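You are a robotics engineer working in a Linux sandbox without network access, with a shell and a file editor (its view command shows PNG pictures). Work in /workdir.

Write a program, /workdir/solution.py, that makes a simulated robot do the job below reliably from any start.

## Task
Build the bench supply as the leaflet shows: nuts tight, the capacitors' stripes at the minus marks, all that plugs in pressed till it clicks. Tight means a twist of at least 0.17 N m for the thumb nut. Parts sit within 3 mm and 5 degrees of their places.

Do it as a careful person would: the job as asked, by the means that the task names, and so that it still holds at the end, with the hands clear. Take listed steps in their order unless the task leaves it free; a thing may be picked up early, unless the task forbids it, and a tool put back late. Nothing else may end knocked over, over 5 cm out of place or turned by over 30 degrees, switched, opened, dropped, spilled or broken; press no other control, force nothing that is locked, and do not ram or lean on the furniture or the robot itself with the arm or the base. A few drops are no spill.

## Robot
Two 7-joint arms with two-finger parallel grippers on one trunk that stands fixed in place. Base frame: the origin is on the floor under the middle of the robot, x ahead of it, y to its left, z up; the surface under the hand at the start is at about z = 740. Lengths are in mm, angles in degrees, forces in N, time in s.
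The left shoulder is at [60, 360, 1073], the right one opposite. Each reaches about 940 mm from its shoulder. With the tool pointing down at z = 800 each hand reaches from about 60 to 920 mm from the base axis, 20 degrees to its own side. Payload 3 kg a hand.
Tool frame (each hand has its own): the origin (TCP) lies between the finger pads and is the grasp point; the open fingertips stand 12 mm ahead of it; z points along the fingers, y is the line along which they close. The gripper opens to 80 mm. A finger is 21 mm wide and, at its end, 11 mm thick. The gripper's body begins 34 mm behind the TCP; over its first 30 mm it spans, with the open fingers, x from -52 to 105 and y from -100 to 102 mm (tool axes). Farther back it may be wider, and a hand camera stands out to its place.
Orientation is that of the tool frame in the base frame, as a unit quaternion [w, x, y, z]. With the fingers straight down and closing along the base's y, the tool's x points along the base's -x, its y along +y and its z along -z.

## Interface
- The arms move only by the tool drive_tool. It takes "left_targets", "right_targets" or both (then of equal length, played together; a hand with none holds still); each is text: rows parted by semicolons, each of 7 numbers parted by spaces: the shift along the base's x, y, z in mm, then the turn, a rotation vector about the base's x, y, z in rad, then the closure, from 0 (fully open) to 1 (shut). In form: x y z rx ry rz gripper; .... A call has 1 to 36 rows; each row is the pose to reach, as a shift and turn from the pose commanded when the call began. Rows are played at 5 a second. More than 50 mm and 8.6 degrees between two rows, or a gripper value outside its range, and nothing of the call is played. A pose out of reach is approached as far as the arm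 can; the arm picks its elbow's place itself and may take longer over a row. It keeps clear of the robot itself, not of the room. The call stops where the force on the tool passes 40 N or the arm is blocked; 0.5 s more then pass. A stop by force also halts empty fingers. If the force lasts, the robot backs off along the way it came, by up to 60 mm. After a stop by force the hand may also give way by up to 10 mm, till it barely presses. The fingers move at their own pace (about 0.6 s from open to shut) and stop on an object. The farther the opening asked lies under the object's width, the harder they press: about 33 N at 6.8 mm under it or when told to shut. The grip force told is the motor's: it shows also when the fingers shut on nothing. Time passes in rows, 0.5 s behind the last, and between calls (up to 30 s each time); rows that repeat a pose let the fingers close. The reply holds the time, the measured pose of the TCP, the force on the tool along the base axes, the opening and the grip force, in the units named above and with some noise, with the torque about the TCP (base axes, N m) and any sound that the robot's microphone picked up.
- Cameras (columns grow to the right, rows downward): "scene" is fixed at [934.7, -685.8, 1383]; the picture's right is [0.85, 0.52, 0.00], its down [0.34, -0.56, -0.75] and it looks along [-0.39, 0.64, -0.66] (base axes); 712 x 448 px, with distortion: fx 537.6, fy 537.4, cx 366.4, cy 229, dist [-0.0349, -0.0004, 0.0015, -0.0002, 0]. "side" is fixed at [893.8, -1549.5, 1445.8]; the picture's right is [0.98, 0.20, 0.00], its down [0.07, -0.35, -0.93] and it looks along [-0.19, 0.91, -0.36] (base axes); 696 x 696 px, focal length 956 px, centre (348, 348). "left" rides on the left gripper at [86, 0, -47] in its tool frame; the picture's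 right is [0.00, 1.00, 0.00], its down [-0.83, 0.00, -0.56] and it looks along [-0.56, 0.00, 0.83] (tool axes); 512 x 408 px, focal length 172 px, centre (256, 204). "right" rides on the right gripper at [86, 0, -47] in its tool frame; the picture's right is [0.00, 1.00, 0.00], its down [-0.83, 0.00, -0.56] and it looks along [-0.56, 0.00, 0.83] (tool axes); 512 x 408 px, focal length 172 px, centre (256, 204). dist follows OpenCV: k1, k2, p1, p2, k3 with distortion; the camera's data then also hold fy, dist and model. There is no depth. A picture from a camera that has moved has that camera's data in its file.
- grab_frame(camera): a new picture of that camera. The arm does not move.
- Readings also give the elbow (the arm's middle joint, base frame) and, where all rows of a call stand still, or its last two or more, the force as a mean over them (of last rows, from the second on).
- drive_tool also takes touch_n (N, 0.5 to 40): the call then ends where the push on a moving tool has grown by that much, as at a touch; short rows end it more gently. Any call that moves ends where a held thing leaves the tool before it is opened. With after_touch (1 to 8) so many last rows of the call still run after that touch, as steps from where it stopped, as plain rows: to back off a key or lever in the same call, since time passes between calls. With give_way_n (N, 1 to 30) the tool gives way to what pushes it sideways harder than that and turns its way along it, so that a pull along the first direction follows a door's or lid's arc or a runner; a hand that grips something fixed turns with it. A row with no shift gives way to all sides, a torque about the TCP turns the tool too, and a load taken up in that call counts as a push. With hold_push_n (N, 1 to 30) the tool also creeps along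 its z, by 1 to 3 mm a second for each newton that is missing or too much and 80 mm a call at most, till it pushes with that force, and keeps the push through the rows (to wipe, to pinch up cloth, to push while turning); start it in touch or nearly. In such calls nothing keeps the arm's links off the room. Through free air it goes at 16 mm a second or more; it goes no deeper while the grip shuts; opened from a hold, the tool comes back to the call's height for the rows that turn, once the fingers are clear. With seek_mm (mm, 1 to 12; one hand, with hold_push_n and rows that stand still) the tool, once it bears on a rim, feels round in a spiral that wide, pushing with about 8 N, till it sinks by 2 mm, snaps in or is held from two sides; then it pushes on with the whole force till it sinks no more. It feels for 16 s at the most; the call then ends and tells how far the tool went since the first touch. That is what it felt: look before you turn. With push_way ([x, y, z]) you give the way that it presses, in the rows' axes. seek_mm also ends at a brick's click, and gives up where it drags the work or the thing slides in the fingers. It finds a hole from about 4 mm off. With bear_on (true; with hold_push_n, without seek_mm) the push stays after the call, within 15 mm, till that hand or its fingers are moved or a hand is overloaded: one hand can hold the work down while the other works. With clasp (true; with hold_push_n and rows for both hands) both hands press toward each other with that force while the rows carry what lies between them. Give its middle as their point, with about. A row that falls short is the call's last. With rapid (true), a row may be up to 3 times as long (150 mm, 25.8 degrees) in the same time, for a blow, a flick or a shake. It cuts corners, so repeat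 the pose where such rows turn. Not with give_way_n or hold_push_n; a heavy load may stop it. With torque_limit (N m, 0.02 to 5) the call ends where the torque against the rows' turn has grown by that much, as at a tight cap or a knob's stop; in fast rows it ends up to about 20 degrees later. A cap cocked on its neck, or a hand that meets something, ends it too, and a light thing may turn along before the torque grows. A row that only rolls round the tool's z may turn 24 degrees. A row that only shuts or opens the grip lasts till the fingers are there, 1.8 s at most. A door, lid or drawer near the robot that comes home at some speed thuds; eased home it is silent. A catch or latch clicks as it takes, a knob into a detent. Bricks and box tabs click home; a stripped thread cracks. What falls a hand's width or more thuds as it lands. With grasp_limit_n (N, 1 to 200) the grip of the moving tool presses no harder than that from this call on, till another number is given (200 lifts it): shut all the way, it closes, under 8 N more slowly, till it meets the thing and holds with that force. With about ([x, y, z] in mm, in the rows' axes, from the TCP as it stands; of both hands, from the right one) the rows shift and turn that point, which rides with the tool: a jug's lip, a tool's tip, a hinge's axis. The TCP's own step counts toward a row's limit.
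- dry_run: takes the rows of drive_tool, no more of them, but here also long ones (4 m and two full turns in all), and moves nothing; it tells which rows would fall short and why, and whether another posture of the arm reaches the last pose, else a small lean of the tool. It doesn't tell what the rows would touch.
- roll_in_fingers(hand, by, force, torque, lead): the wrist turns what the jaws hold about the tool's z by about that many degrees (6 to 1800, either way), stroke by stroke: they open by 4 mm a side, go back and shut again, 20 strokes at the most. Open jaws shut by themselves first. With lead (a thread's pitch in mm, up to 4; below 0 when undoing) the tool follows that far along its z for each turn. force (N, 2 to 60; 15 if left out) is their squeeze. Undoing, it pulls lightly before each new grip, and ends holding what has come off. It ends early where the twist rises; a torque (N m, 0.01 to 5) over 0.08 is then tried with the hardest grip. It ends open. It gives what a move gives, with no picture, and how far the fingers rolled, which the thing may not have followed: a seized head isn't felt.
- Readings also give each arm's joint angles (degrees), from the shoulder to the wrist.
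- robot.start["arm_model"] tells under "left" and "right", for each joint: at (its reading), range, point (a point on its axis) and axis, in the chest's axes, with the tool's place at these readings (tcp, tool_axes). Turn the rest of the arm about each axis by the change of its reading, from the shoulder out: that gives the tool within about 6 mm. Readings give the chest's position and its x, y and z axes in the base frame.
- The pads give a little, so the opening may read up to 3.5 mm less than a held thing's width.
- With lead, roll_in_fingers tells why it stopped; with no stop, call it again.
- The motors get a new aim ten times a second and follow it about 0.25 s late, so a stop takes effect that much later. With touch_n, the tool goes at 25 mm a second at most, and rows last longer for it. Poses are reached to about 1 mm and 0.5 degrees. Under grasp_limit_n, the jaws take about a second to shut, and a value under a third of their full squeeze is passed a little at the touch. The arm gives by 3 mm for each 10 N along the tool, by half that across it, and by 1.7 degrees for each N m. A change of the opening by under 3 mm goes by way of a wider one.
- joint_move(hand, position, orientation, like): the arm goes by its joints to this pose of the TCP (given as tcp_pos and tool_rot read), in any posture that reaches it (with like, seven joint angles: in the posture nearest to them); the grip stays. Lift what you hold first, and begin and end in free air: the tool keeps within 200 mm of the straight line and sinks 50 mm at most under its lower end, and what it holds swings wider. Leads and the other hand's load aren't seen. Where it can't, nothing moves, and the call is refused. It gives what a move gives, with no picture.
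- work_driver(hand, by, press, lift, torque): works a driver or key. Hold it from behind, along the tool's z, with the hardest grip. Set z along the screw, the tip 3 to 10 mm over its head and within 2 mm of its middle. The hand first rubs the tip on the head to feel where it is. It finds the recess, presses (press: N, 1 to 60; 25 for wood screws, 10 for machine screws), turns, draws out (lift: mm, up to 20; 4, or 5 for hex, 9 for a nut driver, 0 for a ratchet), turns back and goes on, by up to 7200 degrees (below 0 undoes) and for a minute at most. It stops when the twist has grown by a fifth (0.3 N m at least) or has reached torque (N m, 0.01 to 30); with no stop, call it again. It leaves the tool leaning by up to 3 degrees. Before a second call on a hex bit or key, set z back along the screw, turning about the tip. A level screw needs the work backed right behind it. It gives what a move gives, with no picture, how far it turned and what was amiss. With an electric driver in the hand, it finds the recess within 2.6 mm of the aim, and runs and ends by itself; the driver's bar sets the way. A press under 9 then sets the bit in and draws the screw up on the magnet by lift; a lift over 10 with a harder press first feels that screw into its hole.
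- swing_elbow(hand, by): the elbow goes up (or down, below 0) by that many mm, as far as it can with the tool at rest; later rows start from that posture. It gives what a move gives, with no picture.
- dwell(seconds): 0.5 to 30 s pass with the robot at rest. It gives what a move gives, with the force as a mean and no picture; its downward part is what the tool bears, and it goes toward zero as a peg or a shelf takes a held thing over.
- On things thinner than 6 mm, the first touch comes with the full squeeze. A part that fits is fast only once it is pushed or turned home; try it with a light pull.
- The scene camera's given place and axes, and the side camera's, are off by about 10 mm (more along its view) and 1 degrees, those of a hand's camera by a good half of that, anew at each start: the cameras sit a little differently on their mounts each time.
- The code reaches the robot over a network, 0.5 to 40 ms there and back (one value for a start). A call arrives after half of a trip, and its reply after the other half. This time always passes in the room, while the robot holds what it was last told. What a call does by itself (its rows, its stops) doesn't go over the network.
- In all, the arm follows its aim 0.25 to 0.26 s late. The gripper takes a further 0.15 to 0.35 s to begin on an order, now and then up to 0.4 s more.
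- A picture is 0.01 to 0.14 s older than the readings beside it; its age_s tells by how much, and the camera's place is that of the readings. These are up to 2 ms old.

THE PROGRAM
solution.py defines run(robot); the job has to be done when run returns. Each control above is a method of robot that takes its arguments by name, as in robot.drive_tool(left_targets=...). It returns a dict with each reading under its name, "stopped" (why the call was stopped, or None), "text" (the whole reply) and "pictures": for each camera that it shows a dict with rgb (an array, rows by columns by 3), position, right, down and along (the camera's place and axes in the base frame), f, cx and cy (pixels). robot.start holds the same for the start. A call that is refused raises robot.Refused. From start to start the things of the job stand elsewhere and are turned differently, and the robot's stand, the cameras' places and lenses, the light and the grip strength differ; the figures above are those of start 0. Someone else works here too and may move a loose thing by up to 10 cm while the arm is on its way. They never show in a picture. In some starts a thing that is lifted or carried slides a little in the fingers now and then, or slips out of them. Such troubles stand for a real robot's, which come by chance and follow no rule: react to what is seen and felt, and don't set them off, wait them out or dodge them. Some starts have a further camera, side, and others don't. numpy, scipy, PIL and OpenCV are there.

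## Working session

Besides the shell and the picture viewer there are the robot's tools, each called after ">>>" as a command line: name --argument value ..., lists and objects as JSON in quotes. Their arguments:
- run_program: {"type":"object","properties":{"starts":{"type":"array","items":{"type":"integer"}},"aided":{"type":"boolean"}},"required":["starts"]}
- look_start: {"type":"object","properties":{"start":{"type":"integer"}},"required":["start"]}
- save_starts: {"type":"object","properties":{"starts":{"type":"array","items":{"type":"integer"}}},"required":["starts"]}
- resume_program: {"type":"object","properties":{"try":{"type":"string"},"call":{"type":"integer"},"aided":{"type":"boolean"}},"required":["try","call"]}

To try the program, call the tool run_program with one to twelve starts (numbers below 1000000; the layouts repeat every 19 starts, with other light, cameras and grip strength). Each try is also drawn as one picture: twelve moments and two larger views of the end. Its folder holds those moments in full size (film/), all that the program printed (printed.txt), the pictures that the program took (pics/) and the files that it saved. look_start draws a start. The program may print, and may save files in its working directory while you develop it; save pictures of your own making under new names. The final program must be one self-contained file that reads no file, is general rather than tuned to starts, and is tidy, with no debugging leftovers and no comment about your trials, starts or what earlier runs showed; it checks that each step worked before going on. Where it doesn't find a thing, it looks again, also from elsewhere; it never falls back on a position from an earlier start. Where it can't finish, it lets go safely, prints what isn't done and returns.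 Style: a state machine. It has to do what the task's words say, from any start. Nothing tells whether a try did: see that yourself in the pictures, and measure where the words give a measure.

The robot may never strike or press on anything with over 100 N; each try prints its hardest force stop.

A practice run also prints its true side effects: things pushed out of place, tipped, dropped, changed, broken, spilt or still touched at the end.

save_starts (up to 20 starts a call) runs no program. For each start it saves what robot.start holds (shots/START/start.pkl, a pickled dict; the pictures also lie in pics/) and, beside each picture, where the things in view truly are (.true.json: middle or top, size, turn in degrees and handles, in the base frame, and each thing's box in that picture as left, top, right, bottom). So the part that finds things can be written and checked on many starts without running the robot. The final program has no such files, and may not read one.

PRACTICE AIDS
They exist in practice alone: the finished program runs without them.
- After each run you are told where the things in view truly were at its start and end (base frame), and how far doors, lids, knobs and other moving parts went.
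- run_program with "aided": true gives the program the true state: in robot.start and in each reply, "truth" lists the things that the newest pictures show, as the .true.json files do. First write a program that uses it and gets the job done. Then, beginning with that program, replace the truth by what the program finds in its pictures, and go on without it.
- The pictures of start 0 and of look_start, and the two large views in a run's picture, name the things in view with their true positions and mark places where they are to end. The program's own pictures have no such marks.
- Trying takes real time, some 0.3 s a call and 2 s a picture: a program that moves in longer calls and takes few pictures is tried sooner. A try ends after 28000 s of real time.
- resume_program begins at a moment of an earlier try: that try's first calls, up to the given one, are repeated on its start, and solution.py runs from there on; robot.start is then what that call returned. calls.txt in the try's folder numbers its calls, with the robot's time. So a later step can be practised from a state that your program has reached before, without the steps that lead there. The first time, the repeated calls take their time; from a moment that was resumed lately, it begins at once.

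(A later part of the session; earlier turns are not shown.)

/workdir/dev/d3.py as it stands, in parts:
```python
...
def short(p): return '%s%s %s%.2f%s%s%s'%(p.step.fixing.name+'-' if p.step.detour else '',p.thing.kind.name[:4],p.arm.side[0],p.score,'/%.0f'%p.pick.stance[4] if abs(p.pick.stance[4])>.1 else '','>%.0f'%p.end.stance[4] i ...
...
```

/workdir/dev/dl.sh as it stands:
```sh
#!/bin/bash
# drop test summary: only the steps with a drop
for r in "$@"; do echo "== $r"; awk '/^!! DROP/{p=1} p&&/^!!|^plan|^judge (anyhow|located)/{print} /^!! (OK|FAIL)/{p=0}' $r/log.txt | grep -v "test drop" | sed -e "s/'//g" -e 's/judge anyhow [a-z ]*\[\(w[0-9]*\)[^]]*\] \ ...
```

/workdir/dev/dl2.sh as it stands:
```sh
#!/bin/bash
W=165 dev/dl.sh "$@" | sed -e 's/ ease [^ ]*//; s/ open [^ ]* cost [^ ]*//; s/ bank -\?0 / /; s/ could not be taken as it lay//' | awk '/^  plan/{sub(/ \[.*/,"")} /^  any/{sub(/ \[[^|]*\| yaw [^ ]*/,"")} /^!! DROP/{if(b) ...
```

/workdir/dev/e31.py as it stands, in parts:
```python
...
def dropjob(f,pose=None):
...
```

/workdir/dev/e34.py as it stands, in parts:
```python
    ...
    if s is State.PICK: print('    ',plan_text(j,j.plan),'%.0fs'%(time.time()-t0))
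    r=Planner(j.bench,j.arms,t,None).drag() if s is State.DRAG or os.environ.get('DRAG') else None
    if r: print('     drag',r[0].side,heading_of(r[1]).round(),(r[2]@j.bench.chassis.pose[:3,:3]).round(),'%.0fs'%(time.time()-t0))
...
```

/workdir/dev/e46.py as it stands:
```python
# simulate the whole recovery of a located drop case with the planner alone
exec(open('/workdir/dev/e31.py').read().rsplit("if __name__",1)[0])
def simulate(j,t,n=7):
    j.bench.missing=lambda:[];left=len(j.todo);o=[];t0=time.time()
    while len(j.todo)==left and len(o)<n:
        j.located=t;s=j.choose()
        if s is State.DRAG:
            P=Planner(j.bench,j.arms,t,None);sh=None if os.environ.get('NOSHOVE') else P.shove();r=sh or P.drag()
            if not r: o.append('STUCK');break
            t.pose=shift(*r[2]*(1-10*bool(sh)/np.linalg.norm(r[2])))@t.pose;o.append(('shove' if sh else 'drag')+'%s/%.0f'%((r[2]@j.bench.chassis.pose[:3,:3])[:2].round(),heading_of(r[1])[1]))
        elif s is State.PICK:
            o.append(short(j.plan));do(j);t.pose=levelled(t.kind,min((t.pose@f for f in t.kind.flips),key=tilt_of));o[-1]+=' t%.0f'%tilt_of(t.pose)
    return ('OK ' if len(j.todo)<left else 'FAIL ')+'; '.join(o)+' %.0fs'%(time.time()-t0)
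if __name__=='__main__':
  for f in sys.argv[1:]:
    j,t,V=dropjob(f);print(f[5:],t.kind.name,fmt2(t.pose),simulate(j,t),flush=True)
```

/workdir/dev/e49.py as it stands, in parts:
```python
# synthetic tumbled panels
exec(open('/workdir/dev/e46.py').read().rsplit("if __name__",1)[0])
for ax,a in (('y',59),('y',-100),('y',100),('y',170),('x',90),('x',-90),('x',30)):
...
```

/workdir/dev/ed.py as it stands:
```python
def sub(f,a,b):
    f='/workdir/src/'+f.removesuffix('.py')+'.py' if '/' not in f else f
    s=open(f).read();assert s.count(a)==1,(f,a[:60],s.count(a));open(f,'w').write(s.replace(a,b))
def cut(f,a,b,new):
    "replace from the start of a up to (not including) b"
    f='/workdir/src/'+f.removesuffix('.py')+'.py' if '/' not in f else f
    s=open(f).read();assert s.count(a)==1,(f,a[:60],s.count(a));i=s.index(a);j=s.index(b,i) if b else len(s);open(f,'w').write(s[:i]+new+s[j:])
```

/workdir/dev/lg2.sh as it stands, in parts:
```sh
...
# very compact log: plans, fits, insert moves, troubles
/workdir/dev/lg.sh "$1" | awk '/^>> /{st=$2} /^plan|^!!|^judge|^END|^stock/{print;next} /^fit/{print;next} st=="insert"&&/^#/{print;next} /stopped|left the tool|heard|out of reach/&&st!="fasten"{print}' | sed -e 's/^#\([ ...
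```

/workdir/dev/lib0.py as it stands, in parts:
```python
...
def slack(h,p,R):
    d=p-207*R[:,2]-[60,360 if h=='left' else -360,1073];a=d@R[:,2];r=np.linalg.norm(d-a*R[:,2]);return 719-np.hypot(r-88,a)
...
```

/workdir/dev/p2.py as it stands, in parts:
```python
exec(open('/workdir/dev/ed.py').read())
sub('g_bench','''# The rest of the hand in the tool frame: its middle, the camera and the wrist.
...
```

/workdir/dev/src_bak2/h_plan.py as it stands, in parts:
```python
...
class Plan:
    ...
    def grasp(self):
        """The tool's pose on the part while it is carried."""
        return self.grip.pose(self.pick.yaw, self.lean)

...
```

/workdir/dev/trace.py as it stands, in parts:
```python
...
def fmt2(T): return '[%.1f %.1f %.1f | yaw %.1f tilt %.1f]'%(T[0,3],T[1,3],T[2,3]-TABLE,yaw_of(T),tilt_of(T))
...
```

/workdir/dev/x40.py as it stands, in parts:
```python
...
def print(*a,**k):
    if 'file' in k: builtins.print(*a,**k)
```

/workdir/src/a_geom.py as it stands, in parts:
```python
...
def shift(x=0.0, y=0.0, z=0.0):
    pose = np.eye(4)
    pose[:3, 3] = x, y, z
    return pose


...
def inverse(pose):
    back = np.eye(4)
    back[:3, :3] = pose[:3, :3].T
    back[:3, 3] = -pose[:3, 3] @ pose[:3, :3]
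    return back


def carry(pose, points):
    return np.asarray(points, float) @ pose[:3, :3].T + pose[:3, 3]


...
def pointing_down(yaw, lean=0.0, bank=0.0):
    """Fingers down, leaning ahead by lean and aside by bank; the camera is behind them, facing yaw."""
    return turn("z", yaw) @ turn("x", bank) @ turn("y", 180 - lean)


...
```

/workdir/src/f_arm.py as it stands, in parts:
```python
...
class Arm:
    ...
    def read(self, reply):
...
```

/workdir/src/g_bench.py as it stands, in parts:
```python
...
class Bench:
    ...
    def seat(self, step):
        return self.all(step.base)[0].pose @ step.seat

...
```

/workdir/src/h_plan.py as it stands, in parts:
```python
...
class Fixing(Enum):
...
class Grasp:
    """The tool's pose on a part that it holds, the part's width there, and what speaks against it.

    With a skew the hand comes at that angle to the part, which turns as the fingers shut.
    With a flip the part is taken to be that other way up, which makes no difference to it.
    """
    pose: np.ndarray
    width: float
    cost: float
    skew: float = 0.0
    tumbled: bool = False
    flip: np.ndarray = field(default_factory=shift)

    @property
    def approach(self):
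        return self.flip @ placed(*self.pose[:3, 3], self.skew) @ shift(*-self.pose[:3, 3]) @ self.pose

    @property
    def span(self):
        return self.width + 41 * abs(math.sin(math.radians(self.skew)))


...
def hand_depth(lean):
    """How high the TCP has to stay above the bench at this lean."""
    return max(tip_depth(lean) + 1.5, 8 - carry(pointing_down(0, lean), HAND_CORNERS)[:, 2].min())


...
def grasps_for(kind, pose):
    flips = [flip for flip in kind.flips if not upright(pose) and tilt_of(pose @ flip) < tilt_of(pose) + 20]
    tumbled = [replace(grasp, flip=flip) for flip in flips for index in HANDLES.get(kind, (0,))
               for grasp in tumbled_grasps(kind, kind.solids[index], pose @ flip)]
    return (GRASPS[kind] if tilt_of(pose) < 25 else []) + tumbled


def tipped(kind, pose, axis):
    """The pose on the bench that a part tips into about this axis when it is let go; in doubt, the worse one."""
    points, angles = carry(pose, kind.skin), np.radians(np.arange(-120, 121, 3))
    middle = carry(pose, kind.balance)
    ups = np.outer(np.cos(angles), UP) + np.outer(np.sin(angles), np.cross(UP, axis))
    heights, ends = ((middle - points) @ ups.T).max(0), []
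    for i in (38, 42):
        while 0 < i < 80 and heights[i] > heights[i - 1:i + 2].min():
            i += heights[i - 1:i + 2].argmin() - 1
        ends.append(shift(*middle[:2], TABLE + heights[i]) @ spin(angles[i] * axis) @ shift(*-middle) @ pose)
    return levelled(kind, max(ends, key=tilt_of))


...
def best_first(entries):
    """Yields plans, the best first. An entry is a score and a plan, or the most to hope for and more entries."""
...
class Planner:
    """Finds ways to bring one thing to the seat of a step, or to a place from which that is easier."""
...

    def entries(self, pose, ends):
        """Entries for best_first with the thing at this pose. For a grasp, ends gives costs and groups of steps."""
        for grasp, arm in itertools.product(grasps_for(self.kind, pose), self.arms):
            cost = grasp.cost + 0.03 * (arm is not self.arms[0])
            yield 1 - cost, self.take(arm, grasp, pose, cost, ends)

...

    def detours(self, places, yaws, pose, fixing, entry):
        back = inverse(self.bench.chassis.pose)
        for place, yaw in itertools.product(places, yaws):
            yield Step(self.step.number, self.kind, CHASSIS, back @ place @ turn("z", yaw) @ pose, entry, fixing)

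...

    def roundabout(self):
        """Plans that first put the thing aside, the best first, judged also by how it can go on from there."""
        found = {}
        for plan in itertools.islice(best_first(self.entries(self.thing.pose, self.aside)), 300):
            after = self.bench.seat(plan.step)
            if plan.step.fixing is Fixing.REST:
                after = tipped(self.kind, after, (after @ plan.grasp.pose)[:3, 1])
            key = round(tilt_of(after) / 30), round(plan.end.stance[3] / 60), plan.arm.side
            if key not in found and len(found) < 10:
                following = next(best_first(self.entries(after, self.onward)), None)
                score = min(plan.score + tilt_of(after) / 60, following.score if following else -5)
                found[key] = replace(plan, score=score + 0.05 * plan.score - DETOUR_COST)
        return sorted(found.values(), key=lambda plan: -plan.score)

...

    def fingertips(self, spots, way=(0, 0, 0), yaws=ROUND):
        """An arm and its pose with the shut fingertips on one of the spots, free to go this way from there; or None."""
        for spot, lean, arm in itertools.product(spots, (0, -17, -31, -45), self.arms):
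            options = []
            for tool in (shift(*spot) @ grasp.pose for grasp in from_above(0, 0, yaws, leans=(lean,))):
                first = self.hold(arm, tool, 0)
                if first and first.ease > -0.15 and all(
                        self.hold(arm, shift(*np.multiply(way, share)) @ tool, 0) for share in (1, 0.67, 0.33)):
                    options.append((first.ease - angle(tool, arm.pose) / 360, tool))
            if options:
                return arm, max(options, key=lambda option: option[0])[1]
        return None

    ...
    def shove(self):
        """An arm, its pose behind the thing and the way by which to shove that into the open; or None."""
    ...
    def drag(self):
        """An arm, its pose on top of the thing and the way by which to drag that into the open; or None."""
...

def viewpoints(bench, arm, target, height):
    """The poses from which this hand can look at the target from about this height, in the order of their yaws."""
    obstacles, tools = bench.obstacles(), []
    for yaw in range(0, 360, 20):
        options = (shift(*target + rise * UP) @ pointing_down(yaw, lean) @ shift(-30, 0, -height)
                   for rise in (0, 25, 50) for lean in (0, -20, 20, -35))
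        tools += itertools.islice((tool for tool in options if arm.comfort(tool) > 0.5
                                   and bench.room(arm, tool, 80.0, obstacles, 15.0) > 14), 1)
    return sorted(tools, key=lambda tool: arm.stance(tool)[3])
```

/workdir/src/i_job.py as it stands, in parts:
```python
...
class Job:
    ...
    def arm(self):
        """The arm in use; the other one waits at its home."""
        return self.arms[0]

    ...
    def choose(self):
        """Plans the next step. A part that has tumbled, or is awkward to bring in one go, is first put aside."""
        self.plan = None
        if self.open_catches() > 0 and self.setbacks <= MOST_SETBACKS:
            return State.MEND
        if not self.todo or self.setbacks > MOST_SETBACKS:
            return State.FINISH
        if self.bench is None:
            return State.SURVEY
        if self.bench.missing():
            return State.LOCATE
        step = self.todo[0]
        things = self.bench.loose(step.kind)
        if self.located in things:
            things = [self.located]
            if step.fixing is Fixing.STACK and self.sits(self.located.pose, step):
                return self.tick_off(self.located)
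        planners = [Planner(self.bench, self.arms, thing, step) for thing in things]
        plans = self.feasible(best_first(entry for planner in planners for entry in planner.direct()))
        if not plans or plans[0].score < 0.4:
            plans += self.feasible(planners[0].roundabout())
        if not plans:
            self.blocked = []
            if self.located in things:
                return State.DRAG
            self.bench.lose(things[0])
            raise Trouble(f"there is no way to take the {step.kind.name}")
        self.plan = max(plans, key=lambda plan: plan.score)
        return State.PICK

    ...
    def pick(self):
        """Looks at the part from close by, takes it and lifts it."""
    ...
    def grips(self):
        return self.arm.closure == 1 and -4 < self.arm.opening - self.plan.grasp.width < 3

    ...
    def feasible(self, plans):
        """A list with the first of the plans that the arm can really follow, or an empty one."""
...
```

```bash
cd /workdir; grep -ho "stopped in row [0-9]* ([a-z]* hand): .\{0,28\}" runs/036_start22*/log.txt | sed 's/row [0-9]* ([a-z]* hand)//; s/[0-9.]\+/N/g' | sort | uniq -c | head; cat /tmp/o1 /tmp/o2 | sed 's/\[[^]]*| yaw [^ ]*//; s/_start/\//; s/any_//; s/.pkl//' | cut -c1-170
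```

```text
      9 stopped in : it sank and bears again, or 
    335 stopped in : the force on the tool change
      2 stopped in : the force on the tool passed
      2 stopped in : the held thing left the tool
033/104/w097 relay  tilt 180.0] OK drag[-39.   7.]/0; REST-rela r-0.90/-39>31 t89; REST-rela l0.32/-30>25 t49; RACK-rela r0.56/36>-13 t0; rela r0.93 t0 30s
033/104/w175 fan  tilt 90.0] OK drag[  7. -70.]/-31; REST-fan r-0.30/-15w41 t90; REST-fan r0.17/-46>36w41 t0; fan r0.98w41 t0 22s
033/104/w178 fan  tilt 90.0] OK drag[-12. -69.]/-31; REST-fan r-0.46/25w41 t90; REST-fan r0.16/-46>36w41 t0; fan r0.93w41 t0 22s
033/104/w181 fan  tilt 90.0] OK drag[-12. -69.]/-31; REST-fan r-0.48/25w41 t90; REST-fan r0.16/-46>36w41 t0; fan r0.98w41 t0 21s
033/104/w184 fan  tilt 90.0] OK drag[  7. -70.]/-31; REST-fan r-0.30/-15w41 t90; REST-fan r0.17/-46>36w41 t0; fan r0.93w41 t0 21s
033/104/w187 fan  tilt 90.0] OK drag[-12. -69.]/-31; REST-fan r-0.49/25w41 t90; REST-fan r0.16/-46>36w41 t0; fan r0.93w41 t0 22s
033/104/w190 fan  tilt 90.0] OK drag[  7. -70.]/-31; REST-fan r-0.30/-15w41 t90; REST-fan r0.17/-46>36w41 t0; fan r0.93w41 t0 22s
033/104/w193 fan  tilt 90.0] OK drag[-12. -69.]/-31; REST-fan r-0.54/25w41 t90; REST-fan r0.16/-46>36w41 t0; fan r0.93w41 t0 22s
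033/104/w196 fan  tilt 90.0] OK drag[  7. -70.]/-31; REST-fan r-0.30/-15w41 t90; REST-fan r0.17/-46>36w41 t0; fan r0.98w41 t0 21s
033/104/w199 fan  tilt 90.0] OK drag[-12. -69.]/-31; REST-fan r-0.42/25w41 t90; REST-fan r0.16/-46>36w41 t0; fan r0.93w41 t0 21s
033/104/w202 fan  tilt 90.0] OK drag[  7. -70.]/-31; REST-fan r-0.30/-15w41 t90; REST-fan r0.17/-46>36w41 t0; fan r0.98w41 t0 21s
033/104/w205 fan  tilt 90.0] OK drag[-12. -69.]/-31; REST-fan r-0.48/25w41 t90; REST-fan r0.16/-46>36w41 t0; fan r0.98w41 t0 22s
033/104/w208 fan  tilt 90.0] OK drag[-12. -69.]/-31; REST-fan r-0.51/25w41 t90; REST-fan r0.16/-46>36w41 t0; fan r0.93w41 t0 22s
033/105/w057 capacitor  tilt 89.9] OK drag[32. 24.]/0; REST-capa r0.23/15 t90; capa l0.50/31>-59 t0 11s
033/105/w124 fuse carrier  tilt 100.4] FAIL drag[55. 43.]/-17; drag[-18.  -8.]/0; drag[20.  3.]/0; shove[ 24. -18.]/0; drag[-16.  12.]/0; shove[ 24. -18.]/0; drag[-16.  1
033/105/w128 fuse carrier  tilt 92.2] FAIL shove[ -4. -30.]/0; shove[ 4. 30.]/0; shove[ -4. -30.]/0; shove[ 4. 30.]/0; shove[ -4. -30.]/0; shove[ 4. 30.]/0; shove[ -4. -3
033/105/w132 fuse carrier  tilt 92.6] FAIL shove[ -4. -30.]/0; shove[ 4. 30.]/0; shove[ -4. -30.]/0; shove[ 4. 30.]/0; shove[ -4. -30.]/0; shove[ 4. 30.]/0; shove[ -4. -3
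033/105/w165 heat sink  tilt 108.5] FAIL shove[ 31. -40.]/0; shove[18. 24.]/0; shove[-18. -24.]/0; shove[18. 24.]/0; shove[-18. -24.]/0; shove[18. 24.]/0; shove[-18. -24.
033/106/w059 capacitor  tilt 71.1] OK shove[  3. -30.]/0; capa r-0.39/36>-35 t0 11s
033/107/w044 clamp disc  tilt 180.0] FAIL drag[-47. -52.]/0; REST-clam l-2.62 t180; REST-clam l-2.60 t180; REST-clam l-2.60 t180; REST-clam l-2.60 t180; REST-clam l-2.60 
033/107/w167 fuse carrier  tilt 87.8] OK drag[ 12. -38.]/0; REST-fuse l-0.52 t88; fuse r-0.24/-46>42 t0 18s
033/107/w230 heat sink  tilt 90.0] OK REST-heat r0.44/15>-53 t28; heat r0.93>-28 t0 7s
033/107/w245 fan  tilt 90.0] OK REST-fan r-0.37w41 t90; REST-fan r0.19/-46>36w41 t0; fan r0.93w41 t0 29s
033/107/w253 fan  tilt 90.0] OK REST-fan r-0.51/-15w41 t90; REST-fan r0.06/-46>36w41 t0; fan r0.98w41 t0 23s
033/107/w261 fan  tilt 90.0] OK drag[ -8. -39.]/-17; REST-fan r-0.51/-15w41 t90; REST-fan r0.15/-46>36w41 t0; fan r0.98w41 t0 23s
033/107/w265 fan  tilt 90.0] OK drag[-32. -62.]/-31; REST-fan r-0.86/-15w41 t90; REST-fan r0.15/-46>36w41 t0; fan r0.98w41 t0 28s
033/107/w269 fan  tilt 90.0] OK drag[-32. -62.]/-31; REST-fan r-0.41w41 t90; REST-fan r0.17/-46>36w41 t0; fan r0.93w41 t0 27s
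033/107/w281 fan  tilt 90.0] OK drag[-14. -68.]/-31; REST-fan r-0.57/-30w41 t90; REST-fan r0.20/-46>36w41 t0; fan r0.98w41 t0 31s
033/107/w285 fan  tilt 90.0] OK drag[-14. -68.]/-17; REST-fan r-0.33w41 t90; REST-fan r0.19/-46>36w41 t0; fan r0.93w41 t0 22s
033/107/w289 fan  tilt 90.0] OK drag[-14. -68.]/-31; REST-fan r-0.47/-30w41 t90; REST-fan r0.20/-46>36w41 t0; fan r0.98w41 t0 30s
033/107/w293 fan  tilt 90.0] OK drag[-14. -68.]/-17; REST-fan r-0.46w41 t90; REST-fan r0.19/-46>36w41 t0; fan r0.93w41 t0 21s
033/107/w297 fan  tilt 90.0] OK drag[-14. -68.]/-31; REST-fan r-0.43/-30w41 t90; REST-fan r0.20/-46>36w41 t0; fan r0.93w41 t0 32s
036/224/w099 capacitor  tilt 91.2] FAIL drag[24. 32.]/0; REST-capa r-1.07 t91; REST-capa r-1.05 t91; REST-capa r-1.05 t91; REST-capa r-1.05 t91; REST-capa r-1.05 t91; RES
036/224/w164 fuse carrier  tilt 46.3] OK drag[10. 69.]/0; fuse r0.53/36>-10 t0 4s
036/224/w172 fuse carrier  tilt 95.1] OK drag[44. 55.]/0; REST-fuse l-0.33/15>0 t89; fuse r-0.04/-46>43 t0 20s
036/225/w257 blue knob  tilt 86.0] FAIL drag[ 1. 70.]/0; drag[19.  5.]/0; drag[-14.  14.]/0; shove[ 21. -22.]/0; drag[-14.  14.]/0; shove[ 21. -22.]/0; drag[-14.  14.]/0 
036/225/w261 blue knob  tilt 90.0] FAIL shove[ -0. -30.]/-17; shove[ -0. -30.]/-17; shove[ 0. 30.]/-17; shove[ -0. -30.]/-17; shove[ 0. 30.]/-17; shove[ -0. -30.]/-17; sh
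036/225/w265 blue knob  tilt 90.0] FAIL shove[ -0. -30.]/-17; shove[ -0. -30.]/-17; shove[ 0. 30.]/-17; shove[ -0. -30.]/-17; shove[ 0. 30.]/-17; shove[ -0. -30.]/-17; sh
036/225/w269 blue knob  tilt 90.0] FAIL shove[ -0. -30.]/-17; shove[ -0. -30.]/-17; shove[ 0. 30.]/-17; shove[ -0. -30.]/-17; shove[ 0. 30.]/-17; shove[ -0. -30.]/-17; sh
036/225/w273 blue knob  tilt 90.0] FAIL shove[ 0. 30.]/-17; shove[ 0. 30.]/-17; shove[ 1. 80.]/-17; shove[ 21. -22.]/0; shove[ 26. -15.]/0; shove[-30.   0.]/0; drag[20. -
036/225/w277 blue knob  tilt 86.4] FAIL shove[ 0. 30.]/-17; shove[ 1. 80.]/-17; drag[20. -0.]/0; shove[ 26. -15.]/0; shove[-30.   0.]/0; drag[-5. 19.]/0; shove[ 21. -22.]
036/225/w281 blue knob  tilt 86.2] FAIL shove[ 0. 30.]/-17; shove[ 1. 80.]/-17; drag[19. -5.]/0; drag[20. -0.]/0; shove[-30.   0.]/0; drag[20. -0.]/0; shove[-30.   0.]/0 
036/225/w285 blue knob  tilt 86.5] FAIL drag[ 10. -17.]/0; drag[-5. 19.]/0; shove[ 0. 30.]/-17; shove[ 1. 80.]/-17; drag[19. -5.]/0; drag[-10.  17.]/0; shove[ 15. -26.]/0
036/225/w289 blue knob  tilt 86.6] FAIL shove[ 0. 30.]/-17; shove[ 1. 80.]/-17; drag[20. -0.]/0; shove[ 26. -15.]/0; shove[-30.   0.]/0; drag[19.  5.]/0; shove[-30.   0.]
036/225/w293 blue knob  tilt 85.5] FAIL shove[ 0. 30.]/-17; shove[ 1. 80.]/-17; drag[19. -5.]/0; drag[-10.  17.]/0; shove[ 15. -26.]/0; drag[-10.  17.]/0; shove[ 15. -26.
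036/225/w297 blue knob  tilt 90.0] FAIL shove[ 0. 30.]/-17; shove[ 0. 30.]/-17; shove[ 1. 80.]/-17; shove[ 26. -15.]/0; shove[ 26. -15.]/0; shove[-30.   0.]/0; drag[-5. 1
036/225/w301 blue knob  tilt 90.0] FAIL shove[ 0. 30.]/-17; shove[ 0. 30.]/-17; shove[ 1. 80.]/-17; shove[ 21. -22.]/0; shove[ 26. -15.]/0; shove[-30.   0.]/0; shove[ 8. 
036/225/w305 blue knob  tilt 90.0] FAIL shove[ 0. 30.]/-17; shove[ 0. 30.]/-17; shove[ 1. 80.]/-17; shove[ 26. -15.]/0; shove[ 26. -15.]/0; shove[-30.   0.]/0; drag[19.  
036/226/w110 fuse carrier  tilt 77.8] OK drag[ -5. -19.]/0; fuse l-0.13/25>-53 t0 11s
036/226/w118 fuse carrier  tilt 87.0] OK drag[-14. -14.]/0; REST-fuse r-0.75 t90; RACK-fuse r-0.43/-46>44 t0; fuse r0.92/10 t0 18s
036/226/w227 panel  tilt 59.4] OK REST-pane l0.43>-46w3 t0; pane r0.92w56 t0 8s
036/226/w267 panel  tilt 57.7] OK REST-pane l0.44>-46w3 t0; pane r0.92w56 t0 9s
036/226/w275 panel  tilt 57.9] OK REST-pane l0.44>-46w3 t0; pane r0.92w56 t0 9s
036/227/w088 relay  tilt 90.0] OK drag[27. 29.]/0; REST-rela r0.27/36>-15 t48; RACK-rela r0.59/36>-12 t0; rela r0.97 t0 14s
036/227/w160 fuse carrier  tilt 90.5] OK drag[ 21. -34.]/0; REST-fuse l-0.25 t87; fuse r0.03/-46>41 t0 15s
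```

```bash
cd /workdir; export OMP_NUM_THREADS=1; python3 - <<'E'
exec(open('dev/ed.py').read())
old=open('dev/src_bak12/h_plan.py').read()
cut('h_plan','    def fingertips(self, spots','def viewpoints(',old[old.index('    def fingertips(self, spots'):old.index('def viewpoints(')])
sub('h_plan','''    With a flip the part is taken to be that other way up, which makes no difference to it.
    """''','''    With a flip the part is taken to be that other way up, which makes no difference to it.
    The fingers may shut farther than the width by the slack.
    """''')
sub('h_plan','''    flip: np.ndarray = field(default_factory=shift)
''','''    flip: np.ndarray = field(default_factory=shift)
    slack: float = 4.0
''')
sub('h_plan','''def tipped(kind''','''def pinches(kind, pose):
    """Grasps from above at any yaw, good only for bringing a part into the open as it lies."""
    skin, middle = carry(pose, kind.skin), carry(pose, kind.balance)
    for yaw, lean in itertools.product(range(0, 360, 10), (0, 15, -15, -30, -45)):
        tool = shift(*middle) @ pointing_down(yaw, lean)
        x, y, z = carry(inverse(tool), skin).T
        least = max(-24 - z.min(), (skin[:, 2].min() + hand_depth(lean) - middle[2]) / math.cos(math.radians(lean)), 0)
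        for back in (least, 8) if least < 6 else (least,) if least < 10 else ():
            met = y[(np.abs(x) < 12) & (z < 13 - back)]
            if len(met) and np.ptp(met) < 66:
                place = inverse(pose) @ tool @ shift(0, (met.min() + met.max()) / 2, -back)
                cost = 0.003 * abs(lean) + 0.02 * back + 0.01 * np.ptp(met)
                yield Grasp(place, np.ptp(met), cost, slack=max(np.ptp(met) - 3, 4))


def tipped(kind''')
sub('h_plan','''    def entries(self, pose, ends):''','''    def entries(self, pose, ends, grasps=grasps_for):''')
sub('h_plan','itertools.product(grasps_for(self.kind, pose), self.arms)','itertools.product(grasps(self.kind, pose), self.arms)')
sub('h_plan','''    def detours(self, places''','''    def as_it_lies(self, _):
        """The steps that put the part on a free spot, the same way up as it is."""
        x, y, _ = carry(self.thing.pose, self.kind.middle)
        pose = shift(-x, -y, -self.thing.skin()[:, 2].min()) @ self.thing.pose
        yield 0, self.detours(self.free_spots, range(0, 360, 30), pose, Fixing.REST, 0)

    def detours(self, places''')
sub('h_plan','''    def roundabout(self):
        """Plans that first put the thing aside, the best first, judged also by how it can go on from there."""
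        found = {}
        for plan in itertools.islice(best_first(self.entries(self.thing.pose, self.aside)), 300):''','''    def roundabout(self):
        return self.by_outlook(self.entries(self.thing.pose, self.aside))

    def rescue(self):
        return self.by_outlook(self.entries(self.thing.pose, self.as_it_lies, pinches))

    def by_outlook(self, entries):
        """Plans that first put the thing aside, the best first, judged also by how it can go on from there."""
        found = {}
        for plan in itertools.islice(best_first(entries), 300):''')
sub('i_job','''        if not plans:
            self.blocked = []''','''        if not plans and self.located in things:
            plans = self.feasible(planners[0].rescue())
        if not plans:
            self.blocked = []''')
sub('i_job','''        return self.arm.closure == 1 and -4 < self.arm.opening - self.plan.grasp.width < 3''','''        grasp = self.plan.grasp
        return self.arm.closure == 1 and -grasp.slack < self.arm.opening - grasp.width < 3''')
sub('dev/e46.py',"P=Planner(j.bench,j.arms,t,None);sh=None if os.environ.get('NOSHOVE') else P.shove();r=sh or P.drag()","r=Planner(j.bench,j.arms,t,None).drag()")
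sub('dev/e46.py',"t.pose=shift(*r[2]*(1-10*bool(sh)/np.linalg.norm(r[2])))@t.pose;o.append(('shove' if sh else 'drag')+'%s/%.0f'%(","t.pose=shift(*r[2])@t.pose;o.append('drag%s/%.0f'%(")
sub('dev/e46.py',"o.append(short(j.plan));","o.append('PINCH '*int(j.plan.grasp.slack>4)+short(j.plan));")
sub('dev/e46.py',"def simulate(j,t,n=7):","def simulate(j,t,n=5):")
E
grep -v -E "104.*w(17[8-9]|18|19|20)|107.*w(044|253|265|269|285|289|293|297)|225.*w(265|269|277|281|289|293|297|305)|226.*w2(67|75)" /tmp/drags.txt > /tmp/d2.txt; wc -l < /tmp/d2.txt
cat > dev/par46.sh <<'E'
#!/bin/bash
# e46 on a list of cases, two at a time
export OMP_NUM_THREADS=1
awk 'NR%2' $1 > /tmp/pa; awk '!(NR%2)' $1 > /tmp/pb
python3 dev/e46.py $(cat /tmp/pa) > /tmp/o1 2>&1 & python3 dev/e46.py $(cat /tmp/pb) > /tmp/o2 2>&1; wait
sort /tmp/o1 /tmp/o2 | sed 's/\[[^]]*| yaw [^ ]*//; s/_start/\//; s/any_//; s/.pkl//; s/REST-[a-z]* //g' | cut -c1-170
E
timeout 560 bash dev/par46.sh /tmp/d2.txt
```

```text
28
033/104/w097 relay  tilt 180.0] OK drag[-39.   7.]/0; r-0.90/-39>31 t89; l0.32/-30>25 t49; RACK-rela r0.56/36>-13 t0; rela r0.93 t0 31s
033/104/w175 fan  tilt 90.0] OK drag[  7. -70.]/-31; r-0.30/-15w41 t90; r0.17/-46>36w41 t0; fan r0.98w41 t0 23s
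033/105/w057 capacitor  tilt 89.9] OK PINCH r0.24/-30 t90; capa l0.50/31>-59 t0 9s
033/105/w124 fuse carrier  tilt 100.4] OK drag[55. 43.]/0; PINCH r-0.74 t90; RACK-fuse r-0.46/-46>44 t0; fuse r0.91/10 t0 16s
033/105/w128 fuse carrier  tilt 92.2] OK PINCH l-0.32/-30 t89; fuse r-0.06/-46>43 t0 17s
033/105/w132 fuse carrier  tilt 92.6] OK PINCH l-0.75/-30 t90; RACK-fuse r-0.50/-46>44 t0; fuse r0.91/10 t0 19s
033/105/w165 heat sink  tilt 108.5] OK PINCH r-0.22/-30 t104; r0.48/-46>31 t27; heat r0.95>27 t0 19s
033/106/w059 capacitor  tilt 71.1] OK PINCH l-0.13/-30 t89; RACK-capa r0.13/-46>43 t0; capa r0.63 t0 26s
033/107/w167 fuse carrier  tilt 87.8] OK drag[ 12. -38.]/0; l-0.52 t88; fuse r-0.24/-46>42 t0 18s
033/107/w230 heat sink  tilt 90.0] OK r0.44/15>-53 t28; heat r0.93>-28 t0 7s
033/107/w245 fan  tilt 90.0] OK r-0.37w41 t90; r0.19/-46>36w41 t0; fan r0.93w41 t0 29s
033/107/w261 fan  tilt 90.0] OK drag[ -8. -39.]/-17; r-0.51/-15w41 t90; r0.15/-46>36w41 t0; fan r0.98w41 t0 22s
033/107/w273 fan  tilt 90.0] OK drag[-14. -68.]/-31; r-0.48/-30w41 t90; r0.20/-46>36w41 t0; fan r0.98w41 t0 28s
033/107/w277 fan  tilt 90.0] OK drag[-14. -68.]/-17; r-0.41w41 t90; r0.19/-46>36w41 t0; fan r0.93w41 t0 25s
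033/107/w281 fan  tilt 90.0] OK drag[-14. -68.]/-31; r-0.57/-30w41 t90; r0.20/-46>36w41 t0; fan r0.98w41 t0 30s
036/224/w099 capacitor  tilt 91.2] FAIL drag[24. 32.]/0; r-1.07 t91; r-1.05 t91; r-1.05 t91; r-1.05 t91 38s
036/224/w164 fuse carrier  tilt 46.3] OK PINCH r-0.83 t90; RACK-fuse r-0.56/-46>44 t0; fuse r0.91/10 t0 20s
036/224/w172 fuse carrier  tilt 95.1] OK PINCH l-0.82 t90; RACK-fuse r-0.56/-46>44 t0; fuse r0.91/10 t0 24s
036/225/w257 blue knob  tilt 86.0] OK drag[ 1. 70.]/0; PINCH r0.16/-15 t90; r0.49/15>-30 t0; blue r0.97 t0 27s
036/225/w261 blue knob  tilt 90.0] OK drag[ -0. -20.]/0; PINCH r0.18/15 t90; r0.48/15>-30 t0; blue r0.97 t0 28s
036/225/w273 blue knob  tilt 90.0] OK PINCH r0.18/15 t90; r0.48/15>-30 t0; blue r0.97 t0 24s
036/225/w285 blue knob  tilt 86.5] OK drag[ 10. -17.]/0; drag[-5. 19.]/0; PINCH r0.18/15 t90; r0.48/15>-30 t0; blue r0.97 t0 32s
036/225/w301 blue knob  tilt 90.0] OK PINCH r0.18/15 t90; r0.49/15>-30 t0; blue r0.97 t0 25s
036/226/w110 fuse carrier  tilt 77.8] OK PINCH r0.09 t82; fuse r0.36/-39>43 t0 16s
036/226/w118 fuse carrier  tilt 87.0] OK PINCH r-0.21 t87; fuse r0.05/-46>41 t0 15s
036/226/w227 panel  tilt 59.4] OK l0.43>-46w3 t0; pane r0.92w56 t0 8s
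036/227/w088 relay  tilt 90.0] OK drag[27. 29.]/0; r0.27/36>-15 t48; RACK-rela r0.59/36>-12 t0; rela r0.97 t0 16s
036/227/w160 fuse carrier  tilt 90.5] OK drag[ 21. -34.]/0; l-0.25 t87; fuse r0.03/-46>41 t0 16s
```

```bash
cd /workdir; export OMP_NUM_THREADS=1; cat > /tmp/t.py <<'E'
exec(open('/workdir/dev/e46.py').read().rsplit("if __name__",1)[0])
j,t,V=dropjob('runs/036_start224/any_w099.pkl')
print(len(j.bench.holes),[ (h.kind.name) for h in j.bench.holes],[o.kind.name for o in j.bench.things])
print(simulate(j,t,2),fmt2(t.pose))
P=Planner(j.bench,j.arms,t,j.todo[0]);print([s[:3,3].round() for s in P.free_spots],len(P.free_holes))
for p in P.roundabout(): print(short(p),p.pick.ease,p.end.ease,p.grasp.cost,fmt2(j.bench.seat(p.step)))
print(j.todo[0].seat[:3,3])
E
python3 /tmp/t.py; bash dev/dl2.sh runs/036_start224 | awk '/^!! DROP cap/{p=1} p{print} /^!! (OK|FAIL) cap/{p=0}' | cut -c1-140
```

```text
6 ['heat sink', 'relay', 'fuse carrier', 'capacitor', 'capacitor', 'rectifier'] ['chassis', 'board', 'panel', 'transformer', 'heat sink', 'relay', 'fuse carrier', 'rectifier', 'meter', 'thumb nut', 'thumb nut', 'spacer', 'spacer', 'fan', 'red knob', 'blue knob', 'high rack', 'low rack', 'test rig', "board's stand", 'clamp disc', 'thumb nut', 'capacitor', 'capacitor']
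FAIL drag[24. 32.]/0; REST-capa r-1.07 t91 12s [427.1 107.4 11.6 | yaw -122.2 tilt 91.2]
[array([434., 119., 740.]), array([355., 105., 740.]), array([422.,  35., 740.])] 2
REST-capa r-1.05 1.0 1.0 6.501515052147157e-19 [427.1 107.4 11.6 | yaw -122.2 tilt 91.2]
REST-capa l-1.05 1.0 1.0 6.501515052147157e-19 [427.1 107.4 11.6 | yaw -122.2 tilt 91.2]
REST-capa l-1.05 1.0 1.0 6.501515052147157e-19 [427.1 107.4 11.6 | yaw -122.2 tilt 91.2]
REST-capa r-1.05 1.0 1.0 6.501515052147157e-19 [422.1 112.4 11.6 | yaw -152.2 tilt 91.2]
REST-capa r-1.05 1.0 1.0 6.501515052147157e-19 [434.0 105.5 11.6 | yaw -92.2 tilt 91.2]
REST-capa r-1.05 1.0 1.0 6.501515052147157e-19 [366.7 111.4 11.6 | yaw 27.8 tilt 91.2]
REST-capa l-1.06 1.0 1.0 6.501515052147157e-19 [422.1 112.4 11.6 | yaw -152.2 tilt 91.2]
REST-capa l-1.06 1.0 1.0 6.501515052147157e-19 [422.1 112.4 11.6 | yaw -152.2 tilt 91.2]
REST-capa r-1.06 1.0 1.0 6.501515052147157e-19 [447.7 119.3 11.6 | yaw -2.2 tilt 91.2]
REST-capa r-1.07 1.0 1.0 6.501515052147157e-19 [422.1 126.2 11.6 | yaw 147.8 tilt 91.2]
[-15.   0.  10.]
!! DROP capacitor row 3 at [ 658. -199.  790.]
  any w073 90 tilt 90.0] [ 731. -279.  762.] 0.73
  any w077 30 tilt 90.0] [ 731. -279.  761.] 0.72
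  plan REST right score -0.35 w 22 z 21 lean -15->-15 yaw 136->-30
  any w082 90 tilt 90.0] [433. 118. 750.] 0.76
  plan PLUG right score 0.50 w 22 z 36 lean -46->44 yaw 151->163
!! T insert(the capacitor did not go in)
  plan PLUG right score 0.50 w 22 z 36 lean -46->44 yaw 151->163
!! T insert(the capacitor did not go in)
  plan REST right score -0.66 w 22 z 36 lean 44->-39 yaw 162->150
  any w089 90 tilt 90.0] [392. 125. 751.] 0.60
  any w093 30 tilt 90.0] [399. 123. 750.] 0.72
  plan PLUG right score 0.50 w 22 z 36 lean -46->44 yaw 161->-18
!! OK capacitor 311 s setbacks 5
!! DROP capacitor row 9 at [ 604. -129.  806.]
  any w099 90 tilt 90.0] [ 624. -152.  759.] 0.72
!! T drag(the capacitor)
  any w103 90 tilt 90.0] [ 648. -157.  760.] 0.52
  any w107 30 tilt 87.1] [ 649. -157.  760.] 0.60
  plan REST right score -0.06 w 22 z 36 lean 0->0 yaw -52->-30
  any w112 90 tilt 90.0] [422.  36. 750.] 0.50
  any w116 30 tilt 90.0] [422.  36. 751.] 0.56
  plan REST right score 0.24 w 22 z 27 lean 31->-53 yaw -30->-30
  any w121 90 tilt 90.0] [340.  85. 751.] 0.64
  any w125 30 tilt 90.0] [340.  85. 751.] 0.66
  plan REST right score 0.23 w 22 z 36 lean -0->0 yaw 49->-30
  any w130 90 tilt 90.0] [431. 114. 750.] 0.71
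  plan PLUG right score 0.42 w 22 z 36 lean -46->45 yaw 149->127
!! T insert(the capacitor did not go in)
  plan PLUG right score 0.42 w 22 z 36 lean -46->45 yaw 149->127
!! T insert(the capacitor did not go in)
  plan REST right score -0.67 w 22 z 36 lean 44->-46 bank 2 yaw 125->120
  any w137 90 tilt 90.0] [423. 130. 750.] 0.60
  any w141 30 tilt 90.0] [423. 130. 750.] 0.68
  plan PLUG right score 0.47 w 22 z 36 lean -46->43 yaw 118->160
!! OK capacitor 544 s setbacks 8
```

```bash
cd /workdir; awk '/judge anyhow capacitor \[.w082/{p=1} p{print} /judge anyhow capacitor \[.w089/{exit}' runs/036_start224/log.txt | grep -E "^(>>|fit|judge|plan|!!|look)|err|touch_n|seek" | sed 's/M\[[^]]*\]//; s/stopped in row/stop/; s/(right hand): the force on the tool.*//; s/drive r //' | cut -c1-130 | head -60; cat dev/inhand.py | head -30
```

```text
judge anyhow capacitor ['w082', 'w083', 'w084', 'w085'] [430. 114. 740.] 90 [445.2 111.1 10.4 | yaw 167.0 tilt 90.0] [433. 118. 75
judge located capacitor [445.3 111.3 10.4 | yaw -64.0 tilt 89.9]
>> choose capacitor
plan capacitor PLUG right score 0.50 ease 0.98/1.00 w 22 skew 0 z 36 lean -46->44 bank 0 yaw 151->163 open 34/34 cost 0.43 [445.3 
>> pick capacitor
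   #319 t=720 n=8 last=[0.7, 0.3, -40.3] {'touch_n': 5} -> 413.7 129.5 27.0 F[0.0, -0.1, -1.3]  op 33.3 g 0 
   #320 t=721 n=3 last=[0.3, -0.5, -5.5] {'touch_n': 5} -> 414.2 129.0 21.0 F[-0.1, -0.2, 0.2]  op 33.3 g 0 
   #322 t=724 n=3 last=[0.0, 0.0, 8.0] {'touch_n': 15} -> 414.3 128.9 28.9 F[-0.5, 0.4, -0.3]  op 20.2 g 36 
      err [-188.6   29.4  -14.6] [ 42.5 -79.4 -10. ]
>> carry capacitor
fit check_slid capacitor [ 0.1 -0.1 -0.1] [0. 0. 0.] 0.84
fit check_hold capacitor [ 0.6  0.1 -0.3] [ 0.  -0.1  1.2] 0.82
fit follow_chassis chassis [-0.7 -1.8  0. ] [ 0.   0.  -1.9] 0.51
fit follow_chassis chassis [2.9 1.4 0. ] [ 0.   0.  -1.5] 0.38
fit follow_chassis chassis [ 0.1 -0.4  0. ] [ 0.  0. -1.] 0.37
fit follow_chassis chassis [1.3 1.  0. ] [0.  0.  0.7] 0.29
fit follow_chassis chassis [-5.3  2.   0. ] [ 0.   0.  -0.3] 0.29
fit check_base board [ 0.5 -0.1  0. ] [0. 0. 0.] 0.32
>> insert capacitor
   #325 t=731 n=5 last=[-1.3, 1.5, -12.4] {'touch_n': 4} -> 548.8 -56.3 83.6 F[0.3, -0.8, -0.5]  op 20.2 g 36 
      err [-0.3  0.1 14.9] [0.1 0.1 0.1]
   #326 t=732 n=3 last=[0.1, -0.3, -3.9] {'touch_n': 4} -> 549.3 -56.1 80.0 F[-0.5, -0.4, -0.2]  op 20.2 g 36 
      err [-0.2  0.6 11.3] [0.1 0.  0.1]
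   #327 t=733 n=3 last=[-0.4, -0.5, -2.8] {'touch_n': 4} -> 549.7 -56.0 76.7 F[0.1, 0.2, -0.1]  op 20.2 g 36 
      err [0.1 0.9 8. ] [-0.1 -0.1 -0.1]
   #328 t=735 n=9 last=[-0.8, -0.6, -12.0] {'touch_n': 4} -> 549.7 -56.0 75.1 F[0.0, -0.4, 0.2]  op 20.2 g 36 stop 4 
      err [0.1 0.9 6.4] [-0.1 -0.1 -0.1]
   #329 t=736 n=12 last=[0.0, 0.0, -14.4] {'touch_n': 8} -> 549.9 -57.3 75.0 F[0.3, 0.2, 0.3]  op 20.2 g 36 stop 5 
      err [1.2 0.3 6.3] [-0.1 -0.1 -0.3]
   #330 t=738 n=5 last=[-1.0, 0.7, 4.7] {'touch_n': 15} -> 548.0 -56.1 79.6 F[-1.1, 0.1, -0.4]  op 20.2 g 36 
      err [-0.9 -0.5 10.9] [-0.1 -0.1 -0.1]
   #331 t=738 n=2 last=[0.9, -0.5, -2.4] {'touch_n': 15} -> 549.1 -56.1 78.1 F[0.0, -0.3, 0.0]  op 20.2 g 36 
      err [-0.4  0.5  9.4] [0.2 0.2 0.3]
   #332 t=740 n=9 last=[-0.2, -0.5, -13.4] {'touch_n': 4} -> 548.8 -56.8 75.2 F[-0.4, -0.3, 1.2]  op 20.2 g 35 stop 5 
      err [-0.  -0.2  6.5] [0.2 0.2 0.3]
   #333 t=741 n=12 last=[0.0, 0.0, -14.5] {'touch_n': 8} -> 549.0 -56.8 75.2 F[-0.6, -0.7, 0.2]  op 20.2 g 36 stop 4 
      err [ 0.1 -0.   6.5] [0.2 0.2 0.3]
   #334 t=758 n=2 last=[0.0, 0.0, 0.0] {'hold_push_n': 10, 'push_way': [0, 0, -1], 'seek_mm': 4} -> 550.7 -59.0 69.5 F[0.9, 1.4, 4
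      err [ 2.9 -0.3  0.8] [-0.1  0.4  1.5]
   #335 t=760 n=10 last=[0.0, 0.0, -11.3] {'touch_n': 13} -> 553.3 -60.3 67.4 F[-0.3, -1.5, 0.5]  op 20.4 g 36 stop 8 
      err [ 5.5  1.  -1.3] [-0.1  0.4  1.5]
   #336 t=763 n=11 last=[0.0, 0.0, -12.2] {'touch_n': 19} -> 558.9 -61.0 63.1 F[5.6, -1.7, 17.1]  op 20.4 g 36 
      err [ 9.2  5.3 -5.6] [0.2 0.7 1.2]
   #337 t=766 n=12 last=[-10.0, 4.4, 16.6] {'touch_n': 15} -> 543.9 -56.7 71.5 F[0.0, -0.1, -0.2]  op 20.4 g 37 
      err [-2.7 -4.3  2.8] [-0.3 -0.2  0.2]
   #338 t=768 n=6 last=[5.0, 0.1, 5.7] {'touch_n': 15} -> 549.5 -55.5 77.4 F[0.1, 0.5, 0.0]  op 20.4 g 36 
      err [-0.4  0.9  8.7] [-0.2 -0.2  0.3]
   #339 t=770 n=9 last=[-0.6, -1.1, -12.7] {'touch_n': 4} -> 548.4 -57.4 65.9 F[1.2, -0.2, -1.0]  op 20.4 g 36 
      err [ 0.2 -0.8 -2.8] [ 0.2  0.1 -0.3]
   #340 t=772 n=6 last=[0.0, 0.0, -5.2] {'touch_n': 8} -> 549.0 -57.3 62.6 F[-1.0, -1.0, 6.1]  op 20.4 g 36 
      err [ 0.4 -0.4 -6.1] [-0.1  0.4 -0.2]
   #341 t=774 n=5 last=[0.0, 0.0, -4.4] {'touch_n': 13} -> 551.1 -58.1 60.1 F[1.3, -1.6, 12.2]  op 20.4 g 36 
      err [ 2.3  0.9 -8.6] [ 0.1  0.4 -0.3]
   #342 t=775 n=6 last=[0.0, 0.0, -4.9] {'touch_n': 19} -> 553.1 -57.9 55.6 F[4.2, -5.0, 13.0]  op 20.4 g 36 
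      err [  3.3   2.6 -13.1] [-0.   0.3 -0.3]
!! TROUBLE insert Trouble('the capacitor did not go in')
>> recover capacitor
   #343 t=777 n=5 last=[0.0, 0.0, 8.0] {'touch_n': 15} -> 548.9 -57.5 59.0 F[0.3, 0.5, 0.1]  op 20.4 g 36 
      err [ 0.6 -0.5 -9.7] [ 0.1  0.2 -0.3]
plan capacitor PLUG right score 0.50 ease 0.98/1.00 w 22 skew 0 z 36 lean -46->44 bank 0 yaw 151->163 open 34/34 cost 0.43 [540.2 
exec(open('/workdir/dev/off.py').read())
def inhand(run):
    "(kind, pose believed without slide, view at carry, view at pick, pose at pick) for plain upright carries"
    L=open(f'/workdir/runs/{run}/log.txt').read().split('\nplan ')[1:];out=[]
    for b in L:
        m=re.match(r'([a-z ]+) ([A-Z]+) (\w+) .* w (\d+) skew (\S+) z (\S+) lean (\S+)->(\S+) bank .* yaw (\S+)->(\S+) open .*\[(\S+) (\S+) (\S+) \| yaw (\S+) tilt (\S+)\]',b)
        looks=re.findall(r'look w(\d+)',b.split('>> insert')[0])
        if not m or float(m[15])>1 or m[5]!='0' or len(looks)!=2 or '!!' in b.split('>> insert')[0]: continue
        k=KINDS[m[1]];v0,v1=W(run,int(looks[0])),W(run,int(looks[1]))
        p=placed(float(m[11]),float(m[12]),TABLE+float(m[13]),float(m[14]));j=re.search(r'judge pick .*\[(.*)\] (\S+) ',b)
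        p=p@placed(*map(float,j[1].split()),float(j[2]))
        g=re.search(r'grasp_limit_n.*-> (\S+) (\S+) (\S+) F',b);T=v0.tool.copy();T[:3,3]=float(g[1]),float(g[2]),TABLE+float(g[3])
        held=inverse(T)@p
        if k not in(BOARD,PANEL,FAN): held[1,3]=0
        out.append((k,v1.tool@held,v1,v0,p,float(m[7])))
    return out
def crop(v,k,p,S=380,T=(),dots=True):
    c=v.project(carry(p,k.middle));r=int(k.span*v.focal/np.linalg.norm(v.eye-carry(p,k.middle))*1.25)+4
    s=S/(2*r);M=np.array([[s,0,S/2-s*c[0]],[0,s,S/2-s*c[1]]]);im=cv2.warpAffine(v.rgb[...,::-1],M,(S,S),flags=cv2.INTER_CUBIC)
    im=(255*(im/255.)**.7).astype(np.uint8)
    if dots:
        for a in edge_pixels(v,k,p,T)[1]: cv2.circle(im,tuple((M@np.r_[a[:2],1]).round().astype(int).tolist()),1,(0,255,0),-1)
    im=im[::-1,::-1].copy();cv2.putText(im,v.name,(3,14),0,.5,(0,255,255),1);return im
```

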